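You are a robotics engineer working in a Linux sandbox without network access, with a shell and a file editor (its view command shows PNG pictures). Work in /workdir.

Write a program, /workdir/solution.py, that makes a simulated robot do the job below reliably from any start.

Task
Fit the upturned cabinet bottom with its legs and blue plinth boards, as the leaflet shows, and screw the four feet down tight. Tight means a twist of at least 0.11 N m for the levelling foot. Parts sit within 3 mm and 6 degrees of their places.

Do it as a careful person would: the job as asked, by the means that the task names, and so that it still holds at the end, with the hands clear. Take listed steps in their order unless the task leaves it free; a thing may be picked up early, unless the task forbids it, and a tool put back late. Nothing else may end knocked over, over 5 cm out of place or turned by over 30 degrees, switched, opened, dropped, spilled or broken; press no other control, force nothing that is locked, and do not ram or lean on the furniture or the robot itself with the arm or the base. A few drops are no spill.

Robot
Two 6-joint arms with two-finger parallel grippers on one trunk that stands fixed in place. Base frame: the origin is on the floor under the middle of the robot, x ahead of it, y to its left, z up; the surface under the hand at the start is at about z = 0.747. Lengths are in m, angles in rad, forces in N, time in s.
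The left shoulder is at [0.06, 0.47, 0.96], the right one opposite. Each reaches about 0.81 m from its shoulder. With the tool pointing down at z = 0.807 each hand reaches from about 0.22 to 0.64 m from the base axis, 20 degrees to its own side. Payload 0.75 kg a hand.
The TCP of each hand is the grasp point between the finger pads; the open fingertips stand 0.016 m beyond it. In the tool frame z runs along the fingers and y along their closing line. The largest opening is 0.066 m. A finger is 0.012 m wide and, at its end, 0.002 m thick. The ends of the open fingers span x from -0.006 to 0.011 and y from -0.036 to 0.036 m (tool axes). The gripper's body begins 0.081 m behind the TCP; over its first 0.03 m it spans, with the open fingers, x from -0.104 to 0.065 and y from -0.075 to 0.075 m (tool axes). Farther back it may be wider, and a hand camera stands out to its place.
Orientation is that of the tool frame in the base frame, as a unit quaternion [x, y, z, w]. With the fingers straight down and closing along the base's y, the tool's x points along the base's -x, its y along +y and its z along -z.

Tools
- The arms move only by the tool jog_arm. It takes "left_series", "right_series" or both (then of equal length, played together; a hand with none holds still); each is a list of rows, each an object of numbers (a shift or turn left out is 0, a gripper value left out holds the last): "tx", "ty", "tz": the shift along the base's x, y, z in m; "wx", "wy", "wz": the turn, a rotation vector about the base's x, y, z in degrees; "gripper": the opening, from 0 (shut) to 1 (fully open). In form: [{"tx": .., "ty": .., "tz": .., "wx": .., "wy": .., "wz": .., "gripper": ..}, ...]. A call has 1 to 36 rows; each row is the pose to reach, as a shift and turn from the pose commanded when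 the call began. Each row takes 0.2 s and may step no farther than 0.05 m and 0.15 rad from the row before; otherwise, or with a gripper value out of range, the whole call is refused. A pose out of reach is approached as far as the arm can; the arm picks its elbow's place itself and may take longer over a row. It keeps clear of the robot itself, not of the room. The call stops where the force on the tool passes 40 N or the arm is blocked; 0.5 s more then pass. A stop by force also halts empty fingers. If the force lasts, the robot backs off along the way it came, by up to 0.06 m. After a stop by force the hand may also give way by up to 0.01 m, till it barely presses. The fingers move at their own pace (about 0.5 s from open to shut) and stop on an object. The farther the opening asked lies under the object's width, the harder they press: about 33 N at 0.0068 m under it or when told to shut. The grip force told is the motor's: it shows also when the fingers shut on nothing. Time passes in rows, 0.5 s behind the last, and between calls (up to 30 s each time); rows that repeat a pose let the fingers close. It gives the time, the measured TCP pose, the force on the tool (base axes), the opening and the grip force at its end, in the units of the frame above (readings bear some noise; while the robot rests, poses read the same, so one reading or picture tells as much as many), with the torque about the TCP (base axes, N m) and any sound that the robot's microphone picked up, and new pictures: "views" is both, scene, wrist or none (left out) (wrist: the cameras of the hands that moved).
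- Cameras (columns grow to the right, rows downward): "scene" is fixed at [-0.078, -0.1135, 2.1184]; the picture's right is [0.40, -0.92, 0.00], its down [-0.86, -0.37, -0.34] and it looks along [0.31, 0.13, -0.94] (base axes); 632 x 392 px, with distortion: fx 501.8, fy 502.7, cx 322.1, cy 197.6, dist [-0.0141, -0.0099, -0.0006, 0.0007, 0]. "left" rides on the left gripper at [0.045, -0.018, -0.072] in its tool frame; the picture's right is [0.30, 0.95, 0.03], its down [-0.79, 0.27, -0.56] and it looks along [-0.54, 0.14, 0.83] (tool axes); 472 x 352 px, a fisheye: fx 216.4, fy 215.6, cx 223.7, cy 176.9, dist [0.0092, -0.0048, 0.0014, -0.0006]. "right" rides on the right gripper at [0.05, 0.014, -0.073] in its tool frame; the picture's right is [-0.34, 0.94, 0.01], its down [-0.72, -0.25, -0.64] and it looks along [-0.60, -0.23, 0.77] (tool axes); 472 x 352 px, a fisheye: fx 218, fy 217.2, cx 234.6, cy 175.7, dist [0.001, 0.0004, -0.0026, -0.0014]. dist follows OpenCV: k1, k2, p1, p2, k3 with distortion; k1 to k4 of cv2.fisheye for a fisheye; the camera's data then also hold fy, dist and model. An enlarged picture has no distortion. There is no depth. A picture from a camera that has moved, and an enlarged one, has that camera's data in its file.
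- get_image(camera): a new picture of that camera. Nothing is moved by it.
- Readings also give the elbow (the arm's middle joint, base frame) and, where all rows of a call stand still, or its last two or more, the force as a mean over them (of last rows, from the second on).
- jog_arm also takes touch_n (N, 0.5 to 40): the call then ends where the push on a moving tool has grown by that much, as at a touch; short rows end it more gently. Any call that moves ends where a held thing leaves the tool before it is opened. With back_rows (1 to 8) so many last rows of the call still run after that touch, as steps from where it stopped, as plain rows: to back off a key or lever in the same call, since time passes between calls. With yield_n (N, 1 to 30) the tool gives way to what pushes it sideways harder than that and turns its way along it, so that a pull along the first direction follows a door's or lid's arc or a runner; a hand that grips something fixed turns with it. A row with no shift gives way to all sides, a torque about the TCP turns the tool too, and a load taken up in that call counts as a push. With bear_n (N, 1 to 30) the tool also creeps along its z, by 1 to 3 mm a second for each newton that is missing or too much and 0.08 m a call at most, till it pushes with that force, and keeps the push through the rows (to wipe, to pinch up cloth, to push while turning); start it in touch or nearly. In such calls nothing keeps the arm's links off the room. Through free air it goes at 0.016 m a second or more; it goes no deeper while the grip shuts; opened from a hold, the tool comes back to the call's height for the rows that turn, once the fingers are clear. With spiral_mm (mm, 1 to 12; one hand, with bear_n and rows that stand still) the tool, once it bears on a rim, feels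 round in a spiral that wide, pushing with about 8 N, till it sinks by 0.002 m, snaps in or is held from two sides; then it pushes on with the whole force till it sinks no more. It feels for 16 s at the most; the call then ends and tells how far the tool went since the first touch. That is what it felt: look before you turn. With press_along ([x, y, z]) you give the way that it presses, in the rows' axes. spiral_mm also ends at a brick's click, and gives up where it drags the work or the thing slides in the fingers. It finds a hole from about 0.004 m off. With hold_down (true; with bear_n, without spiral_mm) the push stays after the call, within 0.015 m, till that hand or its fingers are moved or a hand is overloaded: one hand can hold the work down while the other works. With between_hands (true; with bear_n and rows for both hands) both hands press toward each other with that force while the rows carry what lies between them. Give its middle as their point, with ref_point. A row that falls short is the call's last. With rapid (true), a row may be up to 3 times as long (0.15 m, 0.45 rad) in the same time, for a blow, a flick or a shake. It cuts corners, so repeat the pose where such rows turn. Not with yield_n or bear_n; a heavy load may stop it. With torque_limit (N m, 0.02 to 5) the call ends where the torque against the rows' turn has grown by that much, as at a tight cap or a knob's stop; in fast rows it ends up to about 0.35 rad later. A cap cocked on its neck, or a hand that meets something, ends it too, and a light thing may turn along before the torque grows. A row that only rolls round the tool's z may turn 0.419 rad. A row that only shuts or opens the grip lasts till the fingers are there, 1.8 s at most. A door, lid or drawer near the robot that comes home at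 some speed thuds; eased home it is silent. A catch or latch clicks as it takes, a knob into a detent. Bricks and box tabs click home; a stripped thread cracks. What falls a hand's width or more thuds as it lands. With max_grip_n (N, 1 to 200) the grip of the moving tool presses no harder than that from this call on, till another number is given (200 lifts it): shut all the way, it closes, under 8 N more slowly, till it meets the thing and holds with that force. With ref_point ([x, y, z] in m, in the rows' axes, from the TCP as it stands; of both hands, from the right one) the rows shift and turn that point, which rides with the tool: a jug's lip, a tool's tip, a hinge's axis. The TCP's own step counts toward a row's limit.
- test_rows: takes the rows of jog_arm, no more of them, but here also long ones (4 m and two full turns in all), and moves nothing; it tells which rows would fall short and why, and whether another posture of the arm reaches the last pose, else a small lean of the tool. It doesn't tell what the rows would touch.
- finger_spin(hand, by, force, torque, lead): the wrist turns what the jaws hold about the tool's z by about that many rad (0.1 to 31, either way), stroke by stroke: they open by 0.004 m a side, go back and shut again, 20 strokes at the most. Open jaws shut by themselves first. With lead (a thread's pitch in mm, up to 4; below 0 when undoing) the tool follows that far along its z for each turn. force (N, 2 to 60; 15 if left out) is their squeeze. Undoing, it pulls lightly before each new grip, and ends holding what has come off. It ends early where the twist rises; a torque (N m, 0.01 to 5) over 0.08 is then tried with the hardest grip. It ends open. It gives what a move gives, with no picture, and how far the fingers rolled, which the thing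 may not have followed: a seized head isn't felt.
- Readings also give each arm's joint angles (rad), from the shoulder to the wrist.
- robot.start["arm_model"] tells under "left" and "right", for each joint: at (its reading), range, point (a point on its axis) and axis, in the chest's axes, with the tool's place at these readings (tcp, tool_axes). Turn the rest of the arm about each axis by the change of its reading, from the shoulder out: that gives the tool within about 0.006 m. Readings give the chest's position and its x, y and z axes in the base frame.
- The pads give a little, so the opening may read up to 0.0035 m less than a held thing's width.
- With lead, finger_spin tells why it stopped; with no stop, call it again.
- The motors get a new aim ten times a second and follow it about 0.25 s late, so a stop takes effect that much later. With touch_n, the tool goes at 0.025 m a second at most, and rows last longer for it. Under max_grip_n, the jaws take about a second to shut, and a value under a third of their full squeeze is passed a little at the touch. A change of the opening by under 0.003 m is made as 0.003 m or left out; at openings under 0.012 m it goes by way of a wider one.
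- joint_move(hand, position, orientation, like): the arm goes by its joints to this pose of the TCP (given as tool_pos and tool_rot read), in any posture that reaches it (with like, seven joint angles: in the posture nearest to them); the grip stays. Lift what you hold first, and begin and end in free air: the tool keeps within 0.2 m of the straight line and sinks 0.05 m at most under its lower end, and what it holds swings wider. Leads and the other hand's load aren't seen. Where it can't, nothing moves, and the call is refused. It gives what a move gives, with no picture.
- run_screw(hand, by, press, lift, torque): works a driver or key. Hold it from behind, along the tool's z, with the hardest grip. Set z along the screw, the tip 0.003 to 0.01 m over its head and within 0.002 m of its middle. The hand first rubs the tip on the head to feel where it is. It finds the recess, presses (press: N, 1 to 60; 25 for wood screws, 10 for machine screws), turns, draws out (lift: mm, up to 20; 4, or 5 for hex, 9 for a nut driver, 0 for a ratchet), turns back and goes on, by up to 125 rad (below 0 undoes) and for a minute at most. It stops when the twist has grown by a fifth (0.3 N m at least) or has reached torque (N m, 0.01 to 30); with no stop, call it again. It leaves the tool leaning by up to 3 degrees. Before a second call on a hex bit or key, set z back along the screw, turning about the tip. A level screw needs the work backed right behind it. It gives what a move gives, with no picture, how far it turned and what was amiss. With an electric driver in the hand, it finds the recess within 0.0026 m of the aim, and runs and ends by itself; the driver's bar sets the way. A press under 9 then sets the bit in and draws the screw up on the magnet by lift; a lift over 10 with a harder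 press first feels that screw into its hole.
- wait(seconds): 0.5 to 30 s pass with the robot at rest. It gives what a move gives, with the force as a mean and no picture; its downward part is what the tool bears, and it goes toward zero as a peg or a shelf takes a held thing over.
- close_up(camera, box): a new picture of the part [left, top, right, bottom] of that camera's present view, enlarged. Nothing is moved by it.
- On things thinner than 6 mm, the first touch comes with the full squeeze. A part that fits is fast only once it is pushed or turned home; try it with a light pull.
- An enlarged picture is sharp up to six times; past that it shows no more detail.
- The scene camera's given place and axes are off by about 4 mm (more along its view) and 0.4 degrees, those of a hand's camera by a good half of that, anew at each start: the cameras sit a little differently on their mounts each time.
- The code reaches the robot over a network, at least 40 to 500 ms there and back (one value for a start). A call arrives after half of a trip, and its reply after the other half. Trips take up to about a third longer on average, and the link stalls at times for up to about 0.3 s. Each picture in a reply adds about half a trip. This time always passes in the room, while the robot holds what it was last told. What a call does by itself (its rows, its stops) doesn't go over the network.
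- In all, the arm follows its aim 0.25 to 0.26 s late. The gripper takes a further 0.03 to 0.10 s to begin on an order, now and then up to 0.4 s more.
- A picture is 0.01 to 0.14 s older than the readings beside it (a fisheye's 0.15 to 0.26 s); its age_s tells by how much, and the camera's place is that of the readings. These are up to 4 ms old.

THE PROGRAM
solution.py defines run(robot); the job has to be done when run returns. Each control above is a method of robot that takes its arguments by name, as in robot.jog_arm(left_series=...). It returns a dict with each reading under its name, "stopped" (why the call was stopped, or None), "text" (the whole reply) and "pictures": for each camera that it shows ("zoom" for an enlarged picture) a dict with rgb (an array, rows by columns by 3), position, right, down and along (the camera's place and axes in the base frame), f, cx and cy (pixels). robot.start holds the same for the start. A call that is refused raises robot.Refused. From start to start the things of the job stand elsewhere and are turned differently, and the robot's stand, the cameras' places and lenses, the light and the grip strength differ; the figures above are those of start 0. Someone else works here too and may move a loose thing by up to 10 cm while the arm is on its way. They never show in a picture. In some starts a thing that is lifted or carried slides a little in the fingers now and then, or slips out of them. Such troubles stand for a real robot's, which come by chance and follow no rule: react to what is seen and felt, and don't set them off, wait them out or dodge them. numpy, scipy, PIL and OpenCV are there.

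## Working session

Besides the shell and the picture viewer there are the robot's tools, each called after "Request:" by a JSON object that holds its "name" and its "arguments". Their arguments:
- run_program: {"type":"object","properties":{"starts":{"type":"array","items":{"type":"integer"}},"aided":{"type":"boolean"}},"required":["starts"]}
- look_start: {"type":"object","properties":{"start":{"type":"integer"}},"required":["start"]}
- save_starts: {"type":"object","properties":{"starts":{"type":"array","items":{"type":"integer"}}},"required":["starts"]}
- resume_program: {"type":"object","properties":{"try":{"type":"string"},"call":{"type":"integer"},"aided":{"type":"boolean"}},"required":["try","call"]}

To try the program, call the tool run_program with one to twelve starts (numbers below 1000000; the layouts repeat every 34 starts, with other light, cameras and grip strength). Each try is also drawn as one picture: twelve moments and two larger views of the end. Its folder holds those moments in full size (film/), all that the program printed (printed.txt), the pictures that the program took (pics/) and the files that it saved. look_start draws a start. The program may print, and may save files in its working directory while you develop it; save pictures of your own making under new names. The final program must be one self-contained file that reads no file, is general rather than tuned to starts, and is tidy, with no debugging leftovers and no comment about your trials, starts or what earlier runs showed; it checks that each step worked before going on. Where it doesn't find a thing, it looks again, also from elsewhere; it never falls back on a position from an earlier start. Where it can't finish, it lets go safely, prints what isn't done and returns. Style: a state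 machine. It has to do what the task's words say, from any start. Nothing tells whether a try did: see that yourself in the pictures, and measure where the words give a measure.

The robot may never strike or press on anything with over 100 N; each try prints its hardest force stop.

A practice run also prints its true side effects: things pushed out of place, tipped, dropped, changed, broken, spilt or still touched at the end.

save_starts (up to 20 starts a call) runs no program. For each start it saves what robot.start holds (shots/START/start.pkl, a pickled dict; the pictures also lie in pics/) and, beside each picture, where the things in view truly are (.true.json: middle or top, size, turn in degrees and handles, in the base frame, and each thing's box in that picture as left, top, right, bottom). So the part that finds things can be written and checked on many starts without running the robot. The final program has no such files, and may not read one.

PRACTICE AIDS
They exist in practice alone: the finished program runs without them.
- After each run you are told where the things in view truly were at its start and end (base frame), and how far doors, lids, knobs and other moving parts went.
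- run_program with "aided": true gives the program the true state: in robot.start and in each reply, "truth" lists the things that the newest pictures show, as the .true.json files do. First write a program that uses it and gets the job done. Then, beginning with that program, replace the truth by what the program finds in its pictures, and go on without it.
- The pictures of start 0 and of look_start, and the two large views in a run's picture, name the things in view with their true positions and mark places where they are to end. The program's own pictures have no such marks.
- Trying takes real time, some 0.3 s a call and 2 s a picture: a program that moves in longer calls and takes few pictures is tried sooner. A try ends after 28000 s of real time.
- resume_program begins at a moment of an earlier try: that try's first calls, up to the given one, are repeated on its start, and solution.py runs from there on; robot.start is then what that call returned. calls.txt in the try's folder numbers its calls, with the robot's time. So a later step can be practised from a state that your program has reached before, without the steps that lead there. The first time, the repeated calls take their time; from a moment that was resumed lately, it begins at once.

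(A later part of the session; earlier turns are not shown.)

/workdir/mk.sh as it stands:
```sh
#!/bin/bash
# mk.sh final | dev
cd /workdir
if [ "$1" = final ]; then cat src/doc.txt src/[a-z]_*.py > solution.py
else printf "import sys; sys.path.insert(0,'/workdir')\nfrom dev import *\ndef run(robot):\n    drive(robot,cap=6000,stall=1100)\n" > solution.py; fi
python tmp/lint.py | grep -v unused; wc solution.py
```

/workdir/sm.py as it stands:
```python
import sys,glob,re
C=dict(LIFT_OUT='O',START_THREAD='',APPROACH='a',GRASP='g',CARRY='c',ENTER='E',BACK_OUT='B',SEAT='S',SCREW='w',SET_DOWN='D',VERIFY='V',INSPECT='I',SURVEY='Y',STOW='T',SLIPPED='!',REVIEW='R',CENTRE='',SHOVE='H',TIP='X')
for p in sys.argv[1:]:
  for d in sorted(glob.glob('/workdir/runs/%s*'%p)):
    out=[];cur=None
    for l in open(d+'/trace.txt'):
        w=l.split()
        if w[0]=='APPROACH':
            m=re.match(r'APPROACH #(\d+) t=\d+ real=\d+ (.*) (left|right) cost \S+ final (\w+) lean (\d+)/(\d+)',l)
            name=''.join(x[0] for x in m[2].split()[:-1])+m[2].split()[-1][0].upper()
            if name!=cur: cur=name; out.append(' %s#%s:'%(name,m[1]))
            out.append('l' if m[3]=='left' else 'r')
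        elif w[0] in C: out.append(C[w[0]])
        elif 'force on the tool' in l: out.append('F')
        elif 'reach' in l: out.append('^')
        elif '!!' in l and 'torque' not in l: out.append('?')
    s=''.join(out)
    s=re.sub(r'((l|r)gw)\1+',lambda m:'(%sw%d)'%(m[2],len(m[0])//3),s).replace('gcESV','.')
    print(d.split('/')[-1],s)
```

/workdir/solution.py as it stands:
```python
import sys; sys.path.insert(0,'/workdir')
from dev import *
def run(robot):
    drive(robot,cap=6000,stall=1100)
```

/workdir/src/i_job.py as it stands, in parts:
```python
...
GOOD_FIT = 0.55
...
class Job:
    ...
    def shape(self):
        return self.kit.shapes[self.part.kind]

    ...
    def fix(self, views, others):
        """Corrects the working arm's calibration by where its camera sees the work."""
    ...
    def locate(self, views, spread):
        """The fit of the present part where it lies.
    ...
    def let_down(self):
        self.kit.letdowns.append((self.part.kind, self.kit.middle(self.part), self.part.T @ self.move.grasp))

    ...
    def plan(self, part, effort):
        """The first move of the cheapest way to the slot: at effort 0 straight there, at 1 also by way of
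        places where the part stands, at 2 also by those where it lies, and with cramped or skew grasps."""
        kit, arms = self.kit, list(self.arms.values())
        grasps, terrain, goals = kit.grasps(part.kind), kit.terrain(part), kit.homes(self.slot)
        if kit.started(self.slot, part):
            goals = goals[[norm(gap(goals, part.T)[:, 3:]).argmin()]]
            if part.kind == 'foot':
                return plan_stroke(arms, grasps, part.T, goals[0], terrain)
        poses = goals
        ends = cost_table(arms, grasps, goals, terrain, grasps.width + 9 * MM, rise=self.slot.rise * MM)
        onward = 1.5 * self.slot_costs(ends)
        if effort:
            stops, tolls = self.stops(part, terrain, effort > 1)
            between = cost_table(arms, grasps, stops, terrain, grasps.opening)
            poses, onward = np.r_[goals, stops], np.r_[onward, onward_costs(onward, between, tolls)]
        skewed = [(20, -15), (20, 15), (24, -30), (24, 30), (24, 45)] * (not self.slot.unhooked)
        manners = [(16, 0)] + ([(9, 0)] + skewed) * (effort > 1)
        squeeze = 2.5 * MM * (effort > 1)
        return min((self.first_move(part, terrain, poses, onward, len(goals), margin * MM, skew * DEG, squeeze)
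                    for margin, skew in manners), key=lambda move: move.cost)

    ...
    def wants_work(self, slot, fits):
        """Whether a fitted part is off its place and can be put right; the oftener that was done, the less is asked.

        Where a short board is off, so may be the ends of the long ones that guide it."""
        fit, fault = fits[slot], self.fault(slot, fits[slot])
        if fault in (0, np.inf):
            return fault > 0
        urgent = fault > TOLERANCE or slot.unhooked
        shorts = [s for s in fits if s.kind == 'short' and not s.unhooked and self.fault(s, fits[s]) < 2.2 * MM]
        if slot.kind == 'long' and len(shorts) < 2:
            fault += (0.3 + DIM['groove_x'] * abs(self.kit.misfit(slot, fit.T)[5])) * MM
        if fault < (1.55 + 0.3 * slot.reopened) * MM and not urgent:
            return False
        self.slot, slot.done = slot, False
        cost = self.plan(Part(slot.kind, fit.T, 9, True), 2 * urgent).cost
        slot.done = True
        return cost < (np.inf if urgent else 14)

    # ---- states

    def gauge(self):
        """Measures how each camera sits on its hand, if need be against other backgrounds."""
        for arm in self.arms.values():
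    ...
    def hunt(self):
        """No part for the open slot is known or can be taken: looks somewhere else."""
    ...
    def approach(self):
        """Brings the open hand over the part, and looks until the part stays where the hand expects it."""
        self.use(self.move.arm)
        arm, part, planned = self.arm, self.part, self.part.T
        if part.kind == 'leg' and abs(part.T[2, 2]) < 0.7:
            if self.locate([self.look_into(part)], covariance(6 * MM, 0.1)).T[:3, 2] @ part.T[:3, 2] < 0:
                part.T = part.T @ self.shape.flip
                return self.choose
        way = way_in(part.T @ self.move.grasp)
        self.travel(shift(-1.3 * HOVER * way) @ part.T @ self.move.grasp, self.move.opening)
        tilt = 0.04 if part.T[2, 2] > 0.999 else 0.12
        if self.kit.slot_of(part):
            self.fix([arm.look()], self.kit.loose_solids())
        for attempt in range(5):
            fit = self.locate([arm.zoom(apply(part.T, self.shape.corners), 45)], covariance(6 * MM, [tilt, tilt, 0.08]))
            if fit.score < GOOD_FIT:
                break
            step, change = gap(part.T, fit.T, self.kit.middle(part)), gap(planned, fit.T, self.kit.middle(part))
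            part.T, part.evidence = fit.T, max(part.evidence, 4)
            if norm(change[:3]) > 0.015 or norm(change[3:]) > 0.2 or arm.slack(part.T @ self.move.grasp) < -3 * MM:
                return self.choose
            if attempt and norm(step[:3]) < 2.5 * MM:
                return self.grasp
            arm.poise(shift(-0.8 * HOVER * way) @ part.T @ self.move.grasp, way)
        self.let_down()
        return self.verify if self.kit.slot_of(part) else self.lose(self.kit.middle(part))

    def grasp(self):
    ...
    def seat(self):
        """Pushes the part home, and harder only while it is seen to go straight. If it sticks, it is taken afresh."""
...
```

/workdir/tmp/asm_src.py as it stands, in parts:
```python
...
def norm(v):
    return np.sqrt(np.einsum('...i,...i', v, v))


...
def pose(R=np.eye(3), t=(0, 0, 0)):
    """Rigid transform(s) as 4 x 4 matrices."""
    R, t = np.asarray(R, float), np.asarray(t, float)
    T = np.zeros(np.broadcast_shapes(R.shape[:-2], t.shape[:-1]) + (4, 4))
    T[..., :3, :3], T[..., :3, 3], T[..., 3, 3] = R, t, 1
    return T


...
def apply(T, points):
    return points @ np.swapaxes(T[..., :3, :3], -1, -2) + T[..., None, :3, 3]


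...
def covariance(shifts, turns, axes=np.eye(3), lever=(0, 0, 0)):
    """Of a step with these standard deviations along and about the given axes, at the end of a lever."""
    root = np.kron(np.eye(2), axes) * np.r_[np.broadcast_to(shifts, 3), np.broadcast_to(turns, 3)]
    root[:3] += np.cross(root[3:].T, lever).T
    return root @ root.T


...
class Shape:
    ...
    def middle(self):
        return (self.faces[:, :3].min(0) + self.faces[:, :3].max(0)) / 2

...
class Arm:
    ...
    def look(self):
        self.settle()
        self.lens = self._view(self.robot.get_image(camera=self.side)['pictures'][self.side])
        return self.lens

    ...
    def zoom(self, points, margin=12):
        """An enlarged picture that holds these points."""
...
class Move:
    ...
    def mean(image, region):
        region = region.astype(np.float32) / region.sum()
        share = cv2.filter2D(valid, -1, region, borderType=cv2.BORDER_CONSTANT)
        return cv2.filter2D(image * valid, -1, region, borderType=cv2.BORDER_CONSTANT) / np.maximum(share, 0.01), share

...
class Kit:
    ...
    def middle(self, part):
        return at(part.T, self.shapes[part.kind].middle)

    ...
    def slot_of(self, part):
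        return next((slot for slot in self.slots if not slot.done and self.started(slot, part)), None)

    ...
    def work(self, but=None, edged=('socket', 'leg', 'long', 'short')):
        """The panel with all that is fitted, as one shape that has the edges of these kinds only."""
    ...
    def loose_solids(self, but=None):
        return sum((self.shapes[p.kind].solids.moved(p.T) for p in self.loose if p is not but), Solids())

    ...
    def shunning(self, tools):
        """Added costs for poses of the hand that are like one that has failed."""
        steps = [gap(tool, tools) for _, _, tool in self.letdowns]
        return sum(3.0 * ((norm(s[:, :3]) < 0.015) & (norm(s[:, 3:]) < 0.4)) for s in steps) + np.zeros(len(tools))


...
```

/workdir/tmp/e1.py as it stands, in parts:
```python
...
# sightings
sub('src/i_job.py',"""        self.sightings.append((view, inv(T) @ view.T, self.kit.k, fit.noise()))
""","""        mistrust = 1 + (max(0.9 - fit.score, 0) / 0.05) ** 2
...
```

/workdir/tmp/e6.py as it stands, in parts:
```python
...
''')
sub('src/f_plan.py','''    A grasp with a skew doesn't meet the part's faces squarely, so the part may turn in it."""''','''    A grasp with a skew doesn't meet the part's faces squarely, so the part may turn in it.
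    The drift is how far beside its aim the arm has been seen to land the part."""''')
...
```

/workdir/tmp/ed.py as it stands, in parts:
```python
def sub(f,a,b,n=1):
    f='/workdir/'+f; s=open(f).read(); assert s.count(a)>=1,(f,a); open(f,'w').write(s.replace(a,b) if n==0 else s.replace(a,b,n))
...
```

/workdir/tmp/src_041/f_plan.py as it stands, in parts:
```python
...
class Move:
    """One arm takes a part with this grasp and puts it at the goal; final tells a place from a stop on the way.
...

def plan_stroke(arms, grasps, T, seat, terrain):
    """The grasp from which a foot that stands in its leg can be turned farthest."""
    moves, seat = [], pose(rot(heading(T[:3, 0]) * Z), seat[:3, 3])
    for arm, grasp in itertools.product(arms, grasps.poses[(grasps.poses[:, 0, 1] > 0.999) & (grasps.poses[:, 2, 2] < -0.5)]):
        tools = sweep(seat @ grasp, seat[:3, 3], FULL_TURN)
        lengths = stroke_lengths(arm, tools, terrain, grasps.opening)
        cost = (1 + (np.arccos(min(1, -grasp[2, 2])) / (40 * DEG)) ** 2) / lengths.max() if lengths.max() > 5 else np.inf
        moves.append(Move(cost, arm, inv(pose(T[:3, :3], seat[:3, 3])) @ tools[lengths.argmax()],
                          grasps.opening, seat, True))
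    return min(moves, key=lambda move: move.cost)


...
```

```bash
cd /workdir; sed -n 85,112p src/h_kit.py; python sm.py 042_start23; grep -n "MEAS\|TRUE" runs/042_start23/trace.txt | cut -c1-260 | head -30
```

```text
        steps = gap(homes, T, at(homes, self.shapes[slot.kind].middle))
        return steps[norm(steps[:, 3:]).argmin()]

    def started(self, slot, part):
        """Whether a loose part stands in this slot, all the way or not."""
        step = self.misfit(slot, part.T)
        was_in = slot.turned or slot.unhooked
        sway, mouth = np.array([13, slot.depth + 4] if was_in else [7, slot.depth - 2]) * self.k * MM
        return part.kind == slot.kind and norm(step[:2]) < sway and step[2] < mouth and norm(step[3:]) < 14 * DEG

    def slot_of(self, part):
        return next((slot for slot in self.slots if not slot.done and self.started(slot, part)), None)

    def open_slots(self):
        taken = [self.slot_of(part) for part in self.loose]
        return [slot for slot in self.slots if not slot.done and (slot in taken or not slot.unhooked)]

    def reopen(self, slot, fit):
        """Counts the part of a slot as loose again, or as gone if the fit doesn't show it."""
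        slot.done, slot.moves, slot.tries = False, min(slot.moves, 50), 0
        slot.reopened += 1
        if fit.score > 0.3:
            self.loose.append(Part(slot.kind, fit.T, 9, True))
        else:
            slot.twists = slot.turned = 0

    def on_panel(self, part):
        return (abs(at(inv(self.P), self.middle(part))[:2]) < self.shapes['panel'].solids.half[0, :2]).all()
042_start23 Y flS#30:l. frS#74:r. nlS#120:l. nrS#163:r. flL#207:l. frL#254:r. nlL#300:rgcDl. nrL#368:rrr. flB#421:l. nlB#463:l. lsB#502:rgcDl. rsB#586:r. flF#633:rgcDlgcEwlgw frF#723:rgcEw(rw3) nlF#818:rgcDlgcEwlgw nrF#909:rgcEwrgw flF#968:(lw4)V frF#1039:rr(rw4)r(rw2)rg(rw2)V nlF#1268:(lw3)V nrF#1319:(rw3)VR frF#1390:rgrgVrgVrgV nlF#1487:lgVR rsB#1532:rgOcDR frF#1583:rgVrrgrgVrgVrrrgcEBETcDrIrgcEBEBETcD?rIrIrIlIlIrIYIIlIYIIIIYrIrII
698:    TRUE flB(0.6,-0.1,0.3) nlB(-0.1,0.6,0.3) lsB(-0.2,0.3,0.3) rsB(-1.3,3.2,0.3) flF(0.4,0.2,-0.4) frF(-0.2,-0.2,5.6) nlF(-0.3,-0.3,4.6) nrF(-0.9,1.3,5.6)t1
861:    TRUE flB(-0.4,-1.1,-0.7)t1 nlB(-0.1,0.6,0.3) lsB(-0.2,0.3,0.3) rsB(-1.3,2.2,0.3) flF(0.4,-0.8,-0.4) frF(-0.2,-0.2,-0.4) nlF(-0.3,-0.3,4.6) nrF(0.2,1.3,5.6)t1
907:    TRUE flB(-0.6,-1.0,-0.7)t1 nlB(-0.4,0.5,0.3) lsB(-0.8,0.5,0.3) rsB(-1.2,2.1,0.3) flF(-1.0,-0.6,-0.4) frF(-0.2,-0.2,-0.4) nlF(0.2,-0.3,-0.4) nrF(0.0,1.1,5.6)t1
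953:    TRUE flB(-0.6,-1.0,0.3) nlB(0.6,-1.5,0.3) lsB(-0.8,-1.6,0.3) rsB(-0.2,0.0,0.3) flF(-0.0,-0.6,-0.4) frF(-0.2,-2.2,0.6)t1 nlF(0.2,-1.3,0.6)t1 nrF(0.0,0.1,-0.4)
963:    MEAS flB(-0.8,-1.1,-0.0) nlB(0.8,-0.7,-0.0) lsB(-0.0,-1.6,-0.0)G0.5 rsB(-0.8,1.1,-0.0)G1.3 flF(-0.5,-0.3,0.1) frF(-0.2,-1.7,0.1) nlF(-0.1,-1.8,0.1) nrF(0.0,0.4,0.0)
964:    TRUE flB(-0.6,-1.0,0.3) nlB(0.6,-1.5,0.3) lsB(-0.8,-1.6,0.3) rsB(-0.2,0.0,0.3) flF(-0.0,-0.6,-0.4) frF(-0.2,-2.2,0.6)t1 nlF(0.2,-1.3,0.6)t1 nrF(0.0,0.1,-0.4)
991:    TRUE flB(-0.2,-1.6,0.0) nlB(0.7,-0.9,0.0) lsB(0.3,-1.8,0.0) rsB(-0.8,1.3,0.0) flF(-0.4,-0.7,-0.7) frF(0.1,-3.3,0.3)t3 nlF(0.4,-1.2,0.3)t1 nrF(-0.2,0.2,-0.7)
1012:    TRUE flB(0.8,-1.7,-1.0) nlB(0.7,-0.9,0.0) lsB(0.3,-0.8,0.0) rsB(-0.8,1.3,0.0) flF(-0.4,-0.7,-0.7) frF(0.1,-4.3,0.3)t3 nlF(0.4,-0.2,-0.7) nrF(-0.2,0.2,-0.7)
1032:    TRUE flB(0.8,-1.7,-1.0)t1 nlB(0.7,-0.9,0.0) lsB(1.3,-0.8,0.0) rsB(-0.8,1.3,0.0) flF(-0.4,-0.7,-0.7) frF(0.1,-3.3,0.3)t3 nlF(0.4,-0.2,-0.7) nrF(-0.2,0.2,-0.7)
1049:    TRUE flB(0.8,-1.7,-1.0)t1 nlB(0.7,0.1,0.0) lsB(1.3,-0.8,0.0) rsB(-0.8,1.3,0.0) flF(-0.4,-0.7,-0.7) frF(0.1,-2.3,0.3)t3 nlF(0.4,-0.2,-0.7) nrF(-0.2,0.2,-0.7)
1058:    MEAS flB(1.2,-1.1,-0.0) nlB(0.7,-0.4,-0.0) lsB(0.9,-0.9,0.0)G0.7 rsB(-0.9,1.0,-0.0)G3.6 flF(0.2,-0.3,0.1) frF(0.7,-3.3,0.1) nlF(0.3,-0.5,0.1) nrF(0.0,0.4,0.0)
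1059:    TRUE flB(0.8,-1.7,-1.0)t1 nlB(0.7,0.1,0.0) lsB(1.3,-0.8,0.0) rsB(-0.8,1.3,0.0) flF(-0.4,-0.7,-0.7) frF(0.1,-2.3,0.3)t3 nlF(0.4,-0.2,-0.7) nrF(-0.2,0.2,-0.7)
1083:    MEAS flB(1.2,-1.1,-0.0) nlB(0.7,0.1,-0.0) lsB(0.9,-0.8,0.0)G0.7 flF(0.2,-0.3,0.1) frF(0.8,-3.2,0.2) nlF(-0.3,-0.4,0.1) nrF(-0.3,0.6,0.0)
1084:    TRUE flB(1.0,-1.8,-1.0)t1 nlB(1.0,0.3,0.0) lsB(1.8,-1.0,0.0) flF(0.0,-0.9,-0.7) frF(0.1,-2.3,0.3)t2 nlF(-0.1,-0.2,-0.7) nrF(-0.0,1.4,-0.7)
1102:    TRUE flB(1.0,-1.8,-1.0) nlB(1.0,0.3,0.0) lsB(1.8,-1.0,0.0) flF(1.1,0.1,-0.7) frF(0.1,-5.3,1.3)t5 nlF(0.9,-0.2,-0.7) nrF(-0.0,1.4,-0.7)
1137:    TRUE flB(0.3,-1.7,-1.0)t1 nlB(1.2,0.1,0.0) lsB(0.8,-0.8,0.0) flF(0.2,0.3,-0.7) frF(0.6,-5.3,1.3)t4 nlF(0.9,-0.2,-0.7) nrF(0.4,1.2,-0.7)
1157:    TRUE flB(-0.0,-1.8,-1.0)t1 nlB(1.0,0.3,0.0) lsB(0.8,-1.0,0.0) flF(0.0,-0.9,-0.7) frF(0.1,-3.3,0.3)t3 nlF(0.9,-0.2,-0.7) nrF(-0.0,1.4,-0.7)
```

```bash
cd /workdir; for r in runs/04[012]_*; do echo $r; grep -h "MEAS\|  TRUE" $r/trace.txt 2>/dev/null | awk '/MEAS/{m=$0; getline; print m; print $0}' | sed 's/,-\?0\.[0-9])/)/g' | cut -c1-200 | head -2; done
```

```text
runs/040_start18
    MEAS flB(0.4,-1.4) nlB(0.7,-0.6) lsB(0.1,-1.2)G0.5 rsB(0.3,0.2)G0.3 flF(-0.5,-6.7) frF(0.5,-0.0) nlF(0.3,-0.8) nrF(0.4,-0.2)
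    TRUE flB(0.3,-1.8) nlB(0.9,-0.8) lsB(-0.5,-1.6) rsB(-0.1,0.1) flF(0.2,-6.1,1.2)t5 frF(0.2,0.4) nlF(0.2,-1.0)t1 nrF(0.6,-0.5)
runs/040_start19
    MEAS flB(-0.0,-0.5) nlB(0.2,-0.7) lsB(0.2,-1.7)G0.3 rsB(-0.0,0.9)G0.1 flF(-0.7,-4.9) frF(0.9,0.4) nlF(-0.3,-2.8) nrF(0.2,0.1)
    TRUE flB(-0.3,-1.2) nlB(0.5,-0.9) lsB(-0.0,-3.7) rsB(-0.8,0.8) flF(0.2,-4.9,1.3)t4 frF(0.1,0.2) nlF(-0.1,-4.2)t3 nrF(-0.3,-0.2)
runs/040_start23
runs/040_start50
    MEAS flB(0.0,-2.1) nlB(0.3,-0.1) lsB(-2.9,-3.5)G6.0 rsB(-4.4,-2.0)G9.5 flF(-0.8,-4.3) frF(0.7,-2.5) nlF(0.6,0.2) nrF(0.4,0.3)
    TRUE flB(0.0,-1.7) nlB(0.1,-0.3) lsB(-4.2,-3.9) rsB(-4.5,-1.7) flF(-1.0,-4.1,1.3)t3 frF(0.0,-2.2)t2 nlF(0.1,0.2) nrF(0.2,0.0)
runs/041_start23
    MEAS flB(0.9,-1.2) nlB(0.5,0.1) lsB(1.1,-1.7)G0.6 rsB(0.2,1.4)G1.3 flF(-0.2,-2.8) frF(1.2,-4.0) nlF(-0.7,-4.1) nrF(-0.2,2.0)
    TRUE flB(1.1,-3.2) nlB(1.4,-1.4) lsB(1.3,-2.7) rsB(0.2,-0.8) flF(0.8,-3.8)t3 frF(0.3,-5.2,1.0)t4 nlF(0.1,-5.3,1.0)t4 nrF(0.6,0.3,-1.0)
runs/041_start37
    MEAS flB(1.2,-1.5) nlB(0.8,-0.2) lsB(0.5,-0.9)G0.6 rsB(0.6,0.5)G0.4 flF(0.3,-7.0) frF(1.1,0.2) nlF(0.4,0.1) nrF(0.5,-0.2)
    TRUE flB(0.8,-1.9) nlB(-0.1,0.4)t1 lsB(-0.4,-1.8) rsB(0.1,0.2) flF(0.2,-5.7,1.6)t5 frF(0.1,1.2) nlF(-0.8,0.2) nrF(-0.0,0.1)
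runs/041_start38
    MEAS flB(0.1,-0.6) nlB(0.3,-1.7) lsB(0.3,4.9)G0.4 rsB(0.7,0.7)G0.5 flF(-0.0,-2.9) frF(0.4,0.2) nlF(-0.2,-6.0) nrF(-0.3,0.2)
    TRUE flB(-0.1,0.1) nlB(0.1,-2.1) lsB(-0.6,-3.3) rsB(0.5,0.4) flF(0.2,-2.0,1.0)t2 frF(0.1,0.2) nlF(-0.3,-5.2,1.0)t4 nrF(-0.2,-0.0)
runs/041_start39
    MEAS flB(0.2,0.1) nlB(0.3,-0.5) lsB(0.1,-0.8)G0.3 rsB(0.2,0.9)G0.1 flF(-0.1,-0.4) frF(0.9,0.2) nlF(0.2,-0.4) nrF(0.2,-0.1)
    TRUE flB(-0.1,-0.5)t1 nlB(0.0,-0.5) lsB(-0.0,-0.8) rsB(0.0,0.8) flF(0.1,-0.2) frF(0.2,-0.0) nlF(-0.2,0.0) nrF(-0.1,0.2)
runs/041_start40
runs/041_start50
    MEAS flB(0.9,-1.5) nlB(0.7,-0.6) lsB(-0.2,-1.4)G1.3 rsB(0.6,0.8)G0.1 flF(-0.7,-7.3) frF(1.2,-0.1) nlF(-0.4,-1.3) nrF(0.6,0.1)
    TRUE flB(0.9,-1.7) nlB(0.3,-0.7) lsB(-0.1,-1.5) rsB(0.2,0.0) flF(0.6,-6.5,1.2)t6 frF(0.2,0.2) nlF(-0.1,-1.7)t1 nrF(-0.1,-0.1)
runs/041_start60
runs/041_start61
    MEAS flB(-0.1,-0.7) nlB(0.1,-1.1) lsB(-0.1,-3.6)G0.3 rsB(0.2,1.3)G0.3 flF(-0.6,-3.8) frF(0.8,0.7) nlF(-0.5,-5.0) nrF(0.1,0.2)
    TRUE flB(-0.1,-1.6) nlB(0.3,-1.4) lsB(0.8,-4.4) rsB(-0.4,0.3) flF(-0.0,-4.0)t3 frF(0.2,0.6) nlF(0.1,-4.6)t4 nrF(-0.6,-0.1)
runs/041_start62
runs/041_start66
runs/042_start23
    MEAS flB(-0.8,-1.1) nlB(0.8,-0.7) lsB(-0.0,-1.6)G0.5 rsB(-0.8,1.1)G1.3 flF(-0.5,-0.3) frF(-0.2,-1.7) nlF(-0.1,-1.8) nrF(0.0,0.4)
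    TRUE flB(-0.6,-1.0) nlB(0.6,-1.5) lsB(-0.8,-1.6) rsB(-0.2,0.0) flF(-0.0,-0.6) frF(-0.2,-2.2)t1 nlF(0.2,-1.3)t1 nrF(0.0,0.1)
runs/042_start40
    MEAS flB(-0.6,-1.3) nlB(0.2,-0.8) lsB(-0.0,-2.2)G0.2 rsB(0.2,1.5)G0.9 flF(-0.4,-1.5) frF(-0.1,-1.1) nlF(-0.1,-2.8) nrF(-0.0,0.5)
    TRUE flB(-0.6,-1.3,-1.0) nlB(-0.4,-0.8,-1.0) lsB(0.5,-2.5,-1.0) rsB(-0.5,1.5,-1.0) flF(0.1,-2.0)t1 frF(-1.0,-1.0)t1 nlF(0.1,-2.1)t2 nrF(-0.1,-0.1)
runs/042_start41
    MEAS flB(-0.1,-0.5) nlB(-0.5,-1.0) lsB(-0.1,-2.0)G0.2 rsB(-0.1,0.6)G0.3 flF(-0.6,-3.8) frF(0.2,0.1) nlF(-0.8,-4.0) nrF(-0.4,-0.2)
    TRUE flB(-0.0,-0.7) nlB(0.3,-0.9) lsB(-0.0,-3.5) rsB(-0.1,-0.0) flF(0.3,-4.3)t4 frF(0.5,0.5) nlF(0.4,-4.2)t4 nrF(-0.6,-0.2)
runs/042_start42
    MEAS flB(-0.5,-1.2) nlB(-0.1,-0.8) lsB(-0.0,-1.0)G0.7 rsB(-0.1,0.2)G0.5 flF(-0.6,-5.4) frF(0.0,0.1) nlF(-0.4,-0.3) nrF(0.1,-0.2)
    TRUE flB(-0.3,-0.9) nlB(-0.4,-1.2) lsB(-0.4,-0.6) rsB(0.4,0.6) flF(-0.4,-5.2,1.1)t4 frF(-0.0,0.9) nlF(0.0,-0.9) nrF(0.1,-0.9)
runs/042_start59
    MEAS flB(0.7,-1.4) nlB(-0.2,-0.7) lsB(0.6,-1.3)G0.5 rsB(0.5,0.3)G0.4 flF(-0.3,-7.1) frF(0.6,0.3) nlF(-0.1,-2.6) nrF(0.0,-0.1)
    TRUE flB(0.3,-1.9) nlB(0.1,-1.6) lsB(0.5,-2.0) rsB(0.8,-0.4) flF(0.8,-6.4,1.0)t6 frF(0.2,0.2,-1.0) nlF(0.1,-2.7)t3 nrF(-0.1,-0.1,-1.0)
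runs/042_start60
    MEAS flB(-0.0,0.1) nlB(0.5,-0.6) lsB(0.3,-0.5)G0.1 rsB(-0.2,2.6)G0.6 flF(-0.0,-0.2) frF(0.5,0.6) nlF(0.3,-0.3) nrF(0.6,-0.1)
    TRUE flB(-0.2,-0.3) nlB(0.3,-1.2) lsB(-0.3,-0.5) rsB(-0.7,-0.0) flF(-0.8,-0.2) frF(0.0,0.4) nlF(-0.1,0.1) nrF(-0.2,-0.3)
runs/042_start62
    MEAS flB(0.6,-1.2) nlB(0.0,-0.3) lsB(0.0,0.0)G0.3 rsB(0.2,0.6)G0.3 flF(-0.3,-6.0) frF(0.6,-0.2) nlF(0.2,0.1) nrF(0.1,-0.2)
    TRUE flB(0.5,-1.8) nlB(-0.1,-0.2) lsB(-0.6,0.2) rsB(-0.6,0.6) flF(0.3,-5.0,1.2)t4 frF(0.0,0.2) nlF(-0.0,-0.2) nrF(-0.1,-0.1)
runs/042_start63
    MEAS flB(-0.7,-1.1) nlB(0.3,-0.6) lsB(0.0,-0.8)G0.8 rsB(-0.3,0.6)G0.4 flF(-0.5,-4.1) frF(-0.1,0.2) nlF(0.2,-0.4) nrF(-0.1,-0.2)
    TRUE flB(-0.8,-1.1) nlB(-0.0,-0.5) lsB(-0.2,0.3) rsB(0.1,1.2) flF(0.3,-3.3,1.1)t3 frF(-0.0,0.1) nlF(-0.1,0.4) nrF(0.1,-0.2)
```

```bash
cd /workdir; cat > tmp/q70.py <<'E'
import glob,re,sys,numpy as np
rows=[]
for pat in sys.argv[1:]:
  for d in sorted(glob.glob('/workdir/runs/%s*'%pat)):
    try: L=open(d+'/trace.txt').read().split('\n')
    except: continue
    o=[]
    for i,l in enumerate(L):
        if 'MEAS' in l and 'TRUE' in L[i+1]:
            P=lambda s:{m[0]:np.array(eval(m[1])) for m in re.findall(r'(\w+)\(([-\d.,]+)\)',s)}
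            m,t=P(l),P(L[i+1])
            for k in m:
                if k in t: rows.append((k,m[k]-t[k]))
            o.append(' '.join('%s %.1f/%.1f'%(k[0],m[k][1],t[k][1]) for k in('lsB','rsB') if k in m and k in t))
    if o: print(d[-11:],' | '.join(o))
for k in sorted(set(r[0] for r in rows)):
    e=np.array([r[1] for r in rows if r[0]==k]); print(k,len(e),e.mean(0).round(2),e.std(0).round(2),abs(e).max(0).round(1))
E
python tmp/q70.py 041 042; grep -n "def slide_to_ends" -A32 src/*.py
```

```text
041_start23 l -1.7/-2.7 r 1.4/-0.8 | l -1.1/-1.8 r 0.8/1.3 | l -1.3/-1.8 | l -0.9/-0.2 | l -0.7/-1.2 | l -1.0/-1.8 r 0.9/0.3 | l 0.5/1.3 r 2.1/2.8 | l -1.1/-2.3 r 1.3/0.8 | l -0.6/-1.2
041_start37 l -0.9/-1.8 r 0.5/0.2 | l 1.8/2.3 r 0.2/1.2 | l 0.9/0.2 r 0.1/1.0 | l 1.6/1.3 r 0.2/0.0
041_start38 l 4.9/-3.3 r 0.7/0.4 | l -2.1/-1.9 r 0.8/0.4 | l -2.4/-2.9 r 0.8/0.4 | l -1.3/-1.4 r 0.5/-0.1
041_start39 l -0.8/-0.8 r 0.9/0.8
041_start50 l -1.4/-1.5 r 0.8/0.0 | l 1.4/2.4 r 0.7/0.1
041_start61 l -3.6/-4.4 r 1.3/0.3 | l -1.7/-1.8 r 0.6/0.3 | l -1.3/-0.6 r 0.7/0.1
042_start23 l -1.6/-1.6 r 1.1/0.0 | l -0.9/-0.8 r 1.0/1.3 | l -0.8/-1.0
042_start40 l -2.2/-2.5 r 1.5/1.5 | l -1.4/-1.5 r 1.2/1.5
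042_start41 l -2.0/-3.5 r 0.6/-0.0 | l -0.8/-0.7 r 0.7/0.1
042_start42 l -1.0/-0.6 r 0.2/0.6 | l 1.4/1.4 r 0.1/0.6
042_start59 l -1.3/-2.0 r 0.3/-0.4 | l 0.9/2.6 r 0.3/-0.4
042_start60 l -0.5/-0.5 r 2.6/-0.0 | l -0.2/-0.5 r 0.8/1.5
042_start62 l 0.0/0.2 r 0.6/0.6 | l -0.4/0.2 r 0.7/0.6
042_start63 l -0.8/0.3 r 0.6/1.2 | l 1.2/1.9 r 0.7/1.2
flB 40 [0.15 0.15 0.22] [0.3  0.49 0.44] [0.8 2.  1. ]
flF 40 [-0.19 -0.11 -0.13] [0.52 0.49 0.65] [1.3 1.3 1.6]
frF 40 [ 0.49 -0.17 -0.14] [0.37 0.5  0.44] [1.1 1.2 1. ]
lsB 40 [0.11 0.28 0.12] [0.55 1.43 0.4 ] [1.2 8.2 1. ]
nlB 40 [0.02 0.02 0.17] [0.46 0.44 0.44] [1.  1.5 1.2]
nlF 40 [-0.04 -0.15 -0.08] [0.47 0.43 0.49] [1.2 1.2 1.2]
nrF 40 [0.09 0.2  0.07] [0.41 0.39 0.45] [0.9 1.7 1.1]
rsB 35 [0.13 0.25 0.15] [0.49 0.76 0.41] [1.1 2.6 1. ]
src/g_find.py:74:def slide_to_ends(shape, T, views):
src/g_find.py-75-    """The pose of a short board between the grooves, moved along its length to where its pale top is seen to end."""
src/g_find.py-76-    x, y, z = shape.corners.max(0)
src/g_find.py-77-    poses = T @ shift(np.outer(np.arange(-25, 26) * 0.2 * MM, X))
src/g_find.py-78-    points = apply(poses, np.array([(end * (x + side * 0.5 * MM), share * y, z)
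src/g_find.py-79-                                    for side in (-1, 1) for end in (-1, 1) for share in np.linspace(-0.6, 0.6, 5)]))
src/g_find.py-80-    contrast = -norm(poses[:, :3, 3] - T[:3, 3]) / 0.02
src/g_find.py-81-    for view in [view for view in views if not view.fisheye]:
src/g_find.py-82-        uv = view.project(points)
src/g_find.py-83-        hidden = view.fingers.hide(view.eye, points.reshape(-1, 3)).reshape(points.shape[:2])
src/g_find.py-84-        clear = (view.usable(uv) & ~hidden).all(0)
src/g_find.py-85-        inside, outside = np.split(np.log(view.sample(view.tone, uv).mean(2) + 10), 2, axis=1)
src/g_find.py-86-        contrast += (inside - outside) @ clear[:10]
src/g_find.py-87-    return poses[contrast.argmax()]
src/g_find.py-88-
src/g_find.py-89-
src/g_find.py-90-# Brightness, blueness and greenness of each material, as logarithms against the kit board:
src/g_find.py-91-# on an upright face, on one that looks up, and their spread.
src/g_find.py-92-PAINTS = np.array([[(-0.99, 0.02, -0.050), (-0.48, 0.10, -0.068), (0.38, 0.10, 0.038)],
src/g_find.py-93-                   [(-0.26, 0.115, -0.066), (0.18, 0.145, -0.076), (0.26, 0.07, 0.032)],
src/g_find.py-94-                   [(-0.64, 0.35, -0.037), (-0.20, 0.46, -0.055), (0.28, 0.15, 0.042)],
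src/g_find.py-95-                   [(-0.38, -0.22, -0.037), (0.45, -0.135, -0.060), (0.32, 0.10, 0.034)]])
src/g_find.py-96-WAYS = all_ways(200)
src/g_find.py-97-
src/g_find.py-98-
src/g_find.py-99-class Template:
src/g_find.py-100-    """What a part shows toward each direction: points on its edges, on its faces and just beside it."""
src/g_find.py-101-
src/g_find.py-102-    def __init__(self, shape):
src/g_find.py-103-        self.middle = shape.middle
src/g_find.py-104-        self.materials = np.intersect1d(shape.faces[:, 6], range(4)).astype(int)
src/g_find.py-105-        solids, rng = shape.solids, np.random.default_rng(0)
src/g_find.py-106-        cloud = rng.uniform(shape.points.min(0), shape.points.max(0), (400, 3))
```

```bash
cd /workdir; cat > tmp/q71.py <<'E'
import glob,re,sys,numpy as np
for pat in sys.argv[1:]:
  for d in sorted(glob.glob('/workdir/runs/%s*'%pat)):
    try: T=open(d+'/trace.txt').read()
    except: continue
    steps=[]
    for b in re.split(r'\n(?=[A-Z])',T):
        if b.startswith('APPROACH') and 'see work' in b:
            by={}
            for m in re.finditer(r'see (\w+) ([\d.]+) \d+ \[(\S+) (\S+) (\S+) .*#(\d+)',b):
                if m[1]!='work':
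                    if m[6] not in by or float(m[2])>by[m[6]][0]: by[m[6]]=(float(m[2]),np.linalg.norm([float(m[i]) for i in (3,4,5)]))
            steps+=[v[1] for v in list(by.values())[1:]]
    s=np.array(steps); print(d[-11:],len(s),np.sort(s)[::-1][:8].round(1))
E
python tmp/q71.py 041 042
```

```text
041_start23 112 [10.4  9.7  8.   7.4  6.6  6.3  6.   5.9]
041_start37 44 [2.2 2.1 1.5 1.1 0.9 0.9 0.8 0.7]
041_start38 40 [2.8 1.7 1.2 1.1 1.1 0.9 0.9 0.9]
041_start39 29 [4.1 1.5 1.4 1.1 1.  0.7 0.7 0.7]
041_start40 0 []
041_start50 29 [1.3 1.1 0.9 0.6 0.6 0.6 0.5 0.5]
041_start60 0 []
041_start61 35 [3.3 3.2 3.1 3.  2.7 2.6 2.5 2.3]
041_start62 0 []
041_start66 0 []
042_start23 61 [6.8 6.6 6.  5.7 5.6 5.4 5.4 5.3]
042_start40 31 [8.7 7.5 5.7 3.  2.7 2.6 2.4 2.3]
042_start41 18 [0.6 0.6 0.6 0.6 0.5 0.4 0.4 0.4]
042_start42 25 [1.7 1.4 1.1 1.  0.9 0.8 0.7 0.7]
042_start59 18 [0.9 0.7 0.6 0.5 0.5 0.4 0.4 0.4]
042_start60 25 [1.  0.7 0.7 0.6 0.6 0.6 0.6 0.5]
042_start62 25 [0.9 0.8 0.6 0.5 0.5 0.5 0.5 0.5]
042_start63 26 [1.5 1.  0.7 0.7 0.5 0.5 0.5 0.4]
```

```bash
cd /workdir; cp -r src tmp/src_042; cat tmp/ed.py; cd tmp; cat > e70.py <<'E'
from ed import *
sub('f_plan.py','''def plan_stroke(arms, grasps, T, seat, terrain):
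    """The grasp from which a foot that stands in its leg can be turned farthest."""''','''def plan_stroke(arms, grasps, T, seat, terrain, shunning):
    """The grasp from which a foot that stands in its leg can be turned farthest, unless it is shunned."""''')
sub('f_plan.py','''        cost = (1 + (np.arccos(min(1, -grasp[2, 2])) / (40 * DEG)) ** 2) / lengths.max() if lengths.max() > 5 else np.inf
        moves.append(Move(cost, arm, inv(pose(T[:3, :3], seat[:3, 3])) @ tools[lengths.argmax()],
''','''        worth = lengths * (lengths > 5) / (1 + shunning(tools))
        cost = (1 + (np.arccos(min(1, -grasp[2, 2])) / (40 * DEG)) ** 2) / worth.max() if worth.any() else np.inf
        moves.append(Move(cost, arm, inv(pose(T[:3, :3], seat[:3, 3])) @ tools[worth.argmax()],
''')
sub('i_job.py','plan_stroke(arms, grasps, part.T, goals[0], terrain)','plan_stroke(arms, grasps, part.T, goals[0], terrain, kit.shunning)')
sub('i_job.py','''        """Brings the open hand over the part, and looks until the part stays where the hand expects it."""
''','''        """Brings the open hand over the part, and looks until the part stays where the hand expects it.

        If a part seems to jump though its slot holds it, the arm is unsteady in this posture, and another is taken."""
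''')
sub('i_job.py','''        if self.kit.slot_of(part):
            self.fix([arm.look()], self.kit.loose_solids())
        for attempt in range(5):
            fit = self.locate([arm.zoom(apply(part.T, self.shape.corners), 45)], covariance(6 * MM, [tilt, tilt, 0.08]))
            if fit.score < GOOD_FIT:
                break
            step, change = gap(part.T, fit.T, self.kit.middle(part)), gap(planned, fit.T, self.kit.middle(part))
''','''        in_slot = self.kit.slot_of(part)
        if in_slot:
            self.fix([arm.look()], self.kit.loose_solids())
        for attempt in range(5):
            fit = self.locate([arm.zoom(apply(part.T, self.shape.corners), 45)], covariance(6 * MM, [tilt, tilt, 0.08]))
            step, change = gap(part.T, fit.T, self.kit.middle(part)), gap(planned, fit.T, self.kit.middle(part))
            if fit.score < GOOD_FIT or (in_slot and attempt and norm(step[:3]) > 4 * MM):
                break
''')
sub('i_job.py','''            slot.done = True
            kit.loose.remove(part)
        return self.choose

    def review''','''            slot.done = True
            kit.loose.remove(part)
        elif slot.twists > 1:
            self.let_down()
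        return self.choose

    def review''')
sub('i_job.py','''        if fault < (1.55 + 0.3 * slot.reopened) * MM and not urgent:''','''        if fault < (1.55 + 0.25 * (slot.kind == 'foot') + 0.3 * slot.reopened) * MM and not urgent:''')
E
python e70.py; cd ..; cat > src/doc.txt <<'E'
"""Fits the upturned cabinet bottom with its sockets, legs, plinth boards and feet, in the leaflet's order.

The parts are found by fitting edge models to the hand cameras' pictures, and each arm's errors are
tracked by where its camera sees the work. Job is the state machine. After gauge > seek_panel > survey,
each part goes through

    choose > approach > grasp > lift > carry > enter > seat > release > verify

and a foot, stroke by stroke, through start_thread > centre > screw in place of seat, until review has
measured the finished work. A part that lies badly goes by way of set_down, one that sticks by way of
back_out or abandon, and one that is missing is sought in inspect and hunt.
"""
E
./mk.sh final; diff -r tmp/src_042 src | grep -c '^>'
```

```text
def sub(f,a,b,n=1):
    f='/workdir/'+f; s=open(f).read(); assert s.count(a)>=1,(f,a); open(f,'w').write(s.replace(a,b) if n==0 else s.replace(a,b,n))
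def between(f,a,b,new):
    f='/workdir/'+f; s=open(f).read(); i=s.index(a); k=s.index(b,i+1) if b else len(s); open(f,'w').write(s[:i]+new+s[k:])
undefined x in top
undefined y in top
unknown attrs {'joint_move'}
never used set() lines 2544 longest 128
  2556  16120 127687 solution.py
6Traceback (most recent call last):
  File "/workdir/tmp/e70.py", line 2, in <module>
    sub('f_plan.py','''def plan_stroke(arms, grasps, T, seat, terrain):
    ~~~^^^^^^^^^^^^^^^^^^^^^^^^^^^^^^^^^^^^^^^^^^^^^^^^^^^^^^^^^^^^^^^^
        """The grasp from which a foot that stands in its leg can be turned farthest."""''','''def plan_stroke(arms, grasps, T, seat, terrain, shunning):
        ^^^^^^^^^^^^^^^^^^^^^^^^^^^^^^^^^^^^^^^^^^^^^^^^^^^^^^^^^^^^^^^^^^^^^^^^^^^^^^^^^^^^^^^^^^^^^^^^^^^^^^^^^^^^^^^^^^^^^^^^^^^^^^^^^^^^^^^^^^^^^^^^^
        """The grasp from which a foot that stands in its leg can be turned farthest, unless it is shunned."""''')
        ^^^^^^^^^^^^^^^^^^^^^^^^^^^^^^^^^^^^^^^^^^^^^^^^^^^^^^^^^^^^^^^^^^^^^^^^^^^^^^^^^^^^^^^^^^^^^^^^^^^^^^^^^^
  File "/workdir/tmp/ed.py", line 2, in sub
    f='/workdir/'+f; s=open(f).read(); assert s.count(a)>=1,(f,a); open(f,'w').write(s.replace(a,b) if n==0 else s.replace(a,b,n))
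                       ~~~~^^^
FileNotFoundError: [Errno 2] No such file or directory: '/workdir/f_plan.py'
```

```bash
cd /workdir/tmp; sed -i "s/^sub('/sub('src\//" e70.py; python e70.py; cd ..; ./mk.sh final; diff -r tmp/src_042 src | grep -c '^>'; grep -n "self.let_down()" src/i_job.py
```

```text
undefined x in top
undefined y in top
unknown attrs {'joint_move'}
never used set() lines 2550 longest 128
  2562  16181 128073 solution.py
22
539:        self.let_down()
555:        self.let_down()
574:        self.let_down()
771:            self.let_down()
```

```bash
cd /workdir; for r in 036 037 038 039 040 041 042; do echo -n "$r: "; ls runs | grep ^$r | sed 's/.*start//' | awk '{printf "%s(%d) ", $1, $1%34}'; echo; done; df -h /workdir | tail -1; ./mk.sh dev
```

```text
036: 102(0) 103(1) 112(10) 70(2) 
037: 117(15) 43(9) 45(11) 47(13) 55(21) 67(33) 98(30) 99(31) 
038: 47(13) 
039: 12(12) 16(16) 
040: 18(18) 19(19) 23(23) 50(16) 
041: 23(23) 37(3) 38(4) 39(5) 40(6) 50(16) 60(26) 61(27) 62(28) 66(32) 
042: 23(23) 40(6) 41(7) 42(8) 59(25) 60(26) 62(28) 63(29) 
/dev/vda        252G   28G   54G  35% /
undefined x in top
undefined y in top
unknown attrs {'joint_move'}
never used set() lines 2550 longest 128
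  4  10 113 solution.py
```

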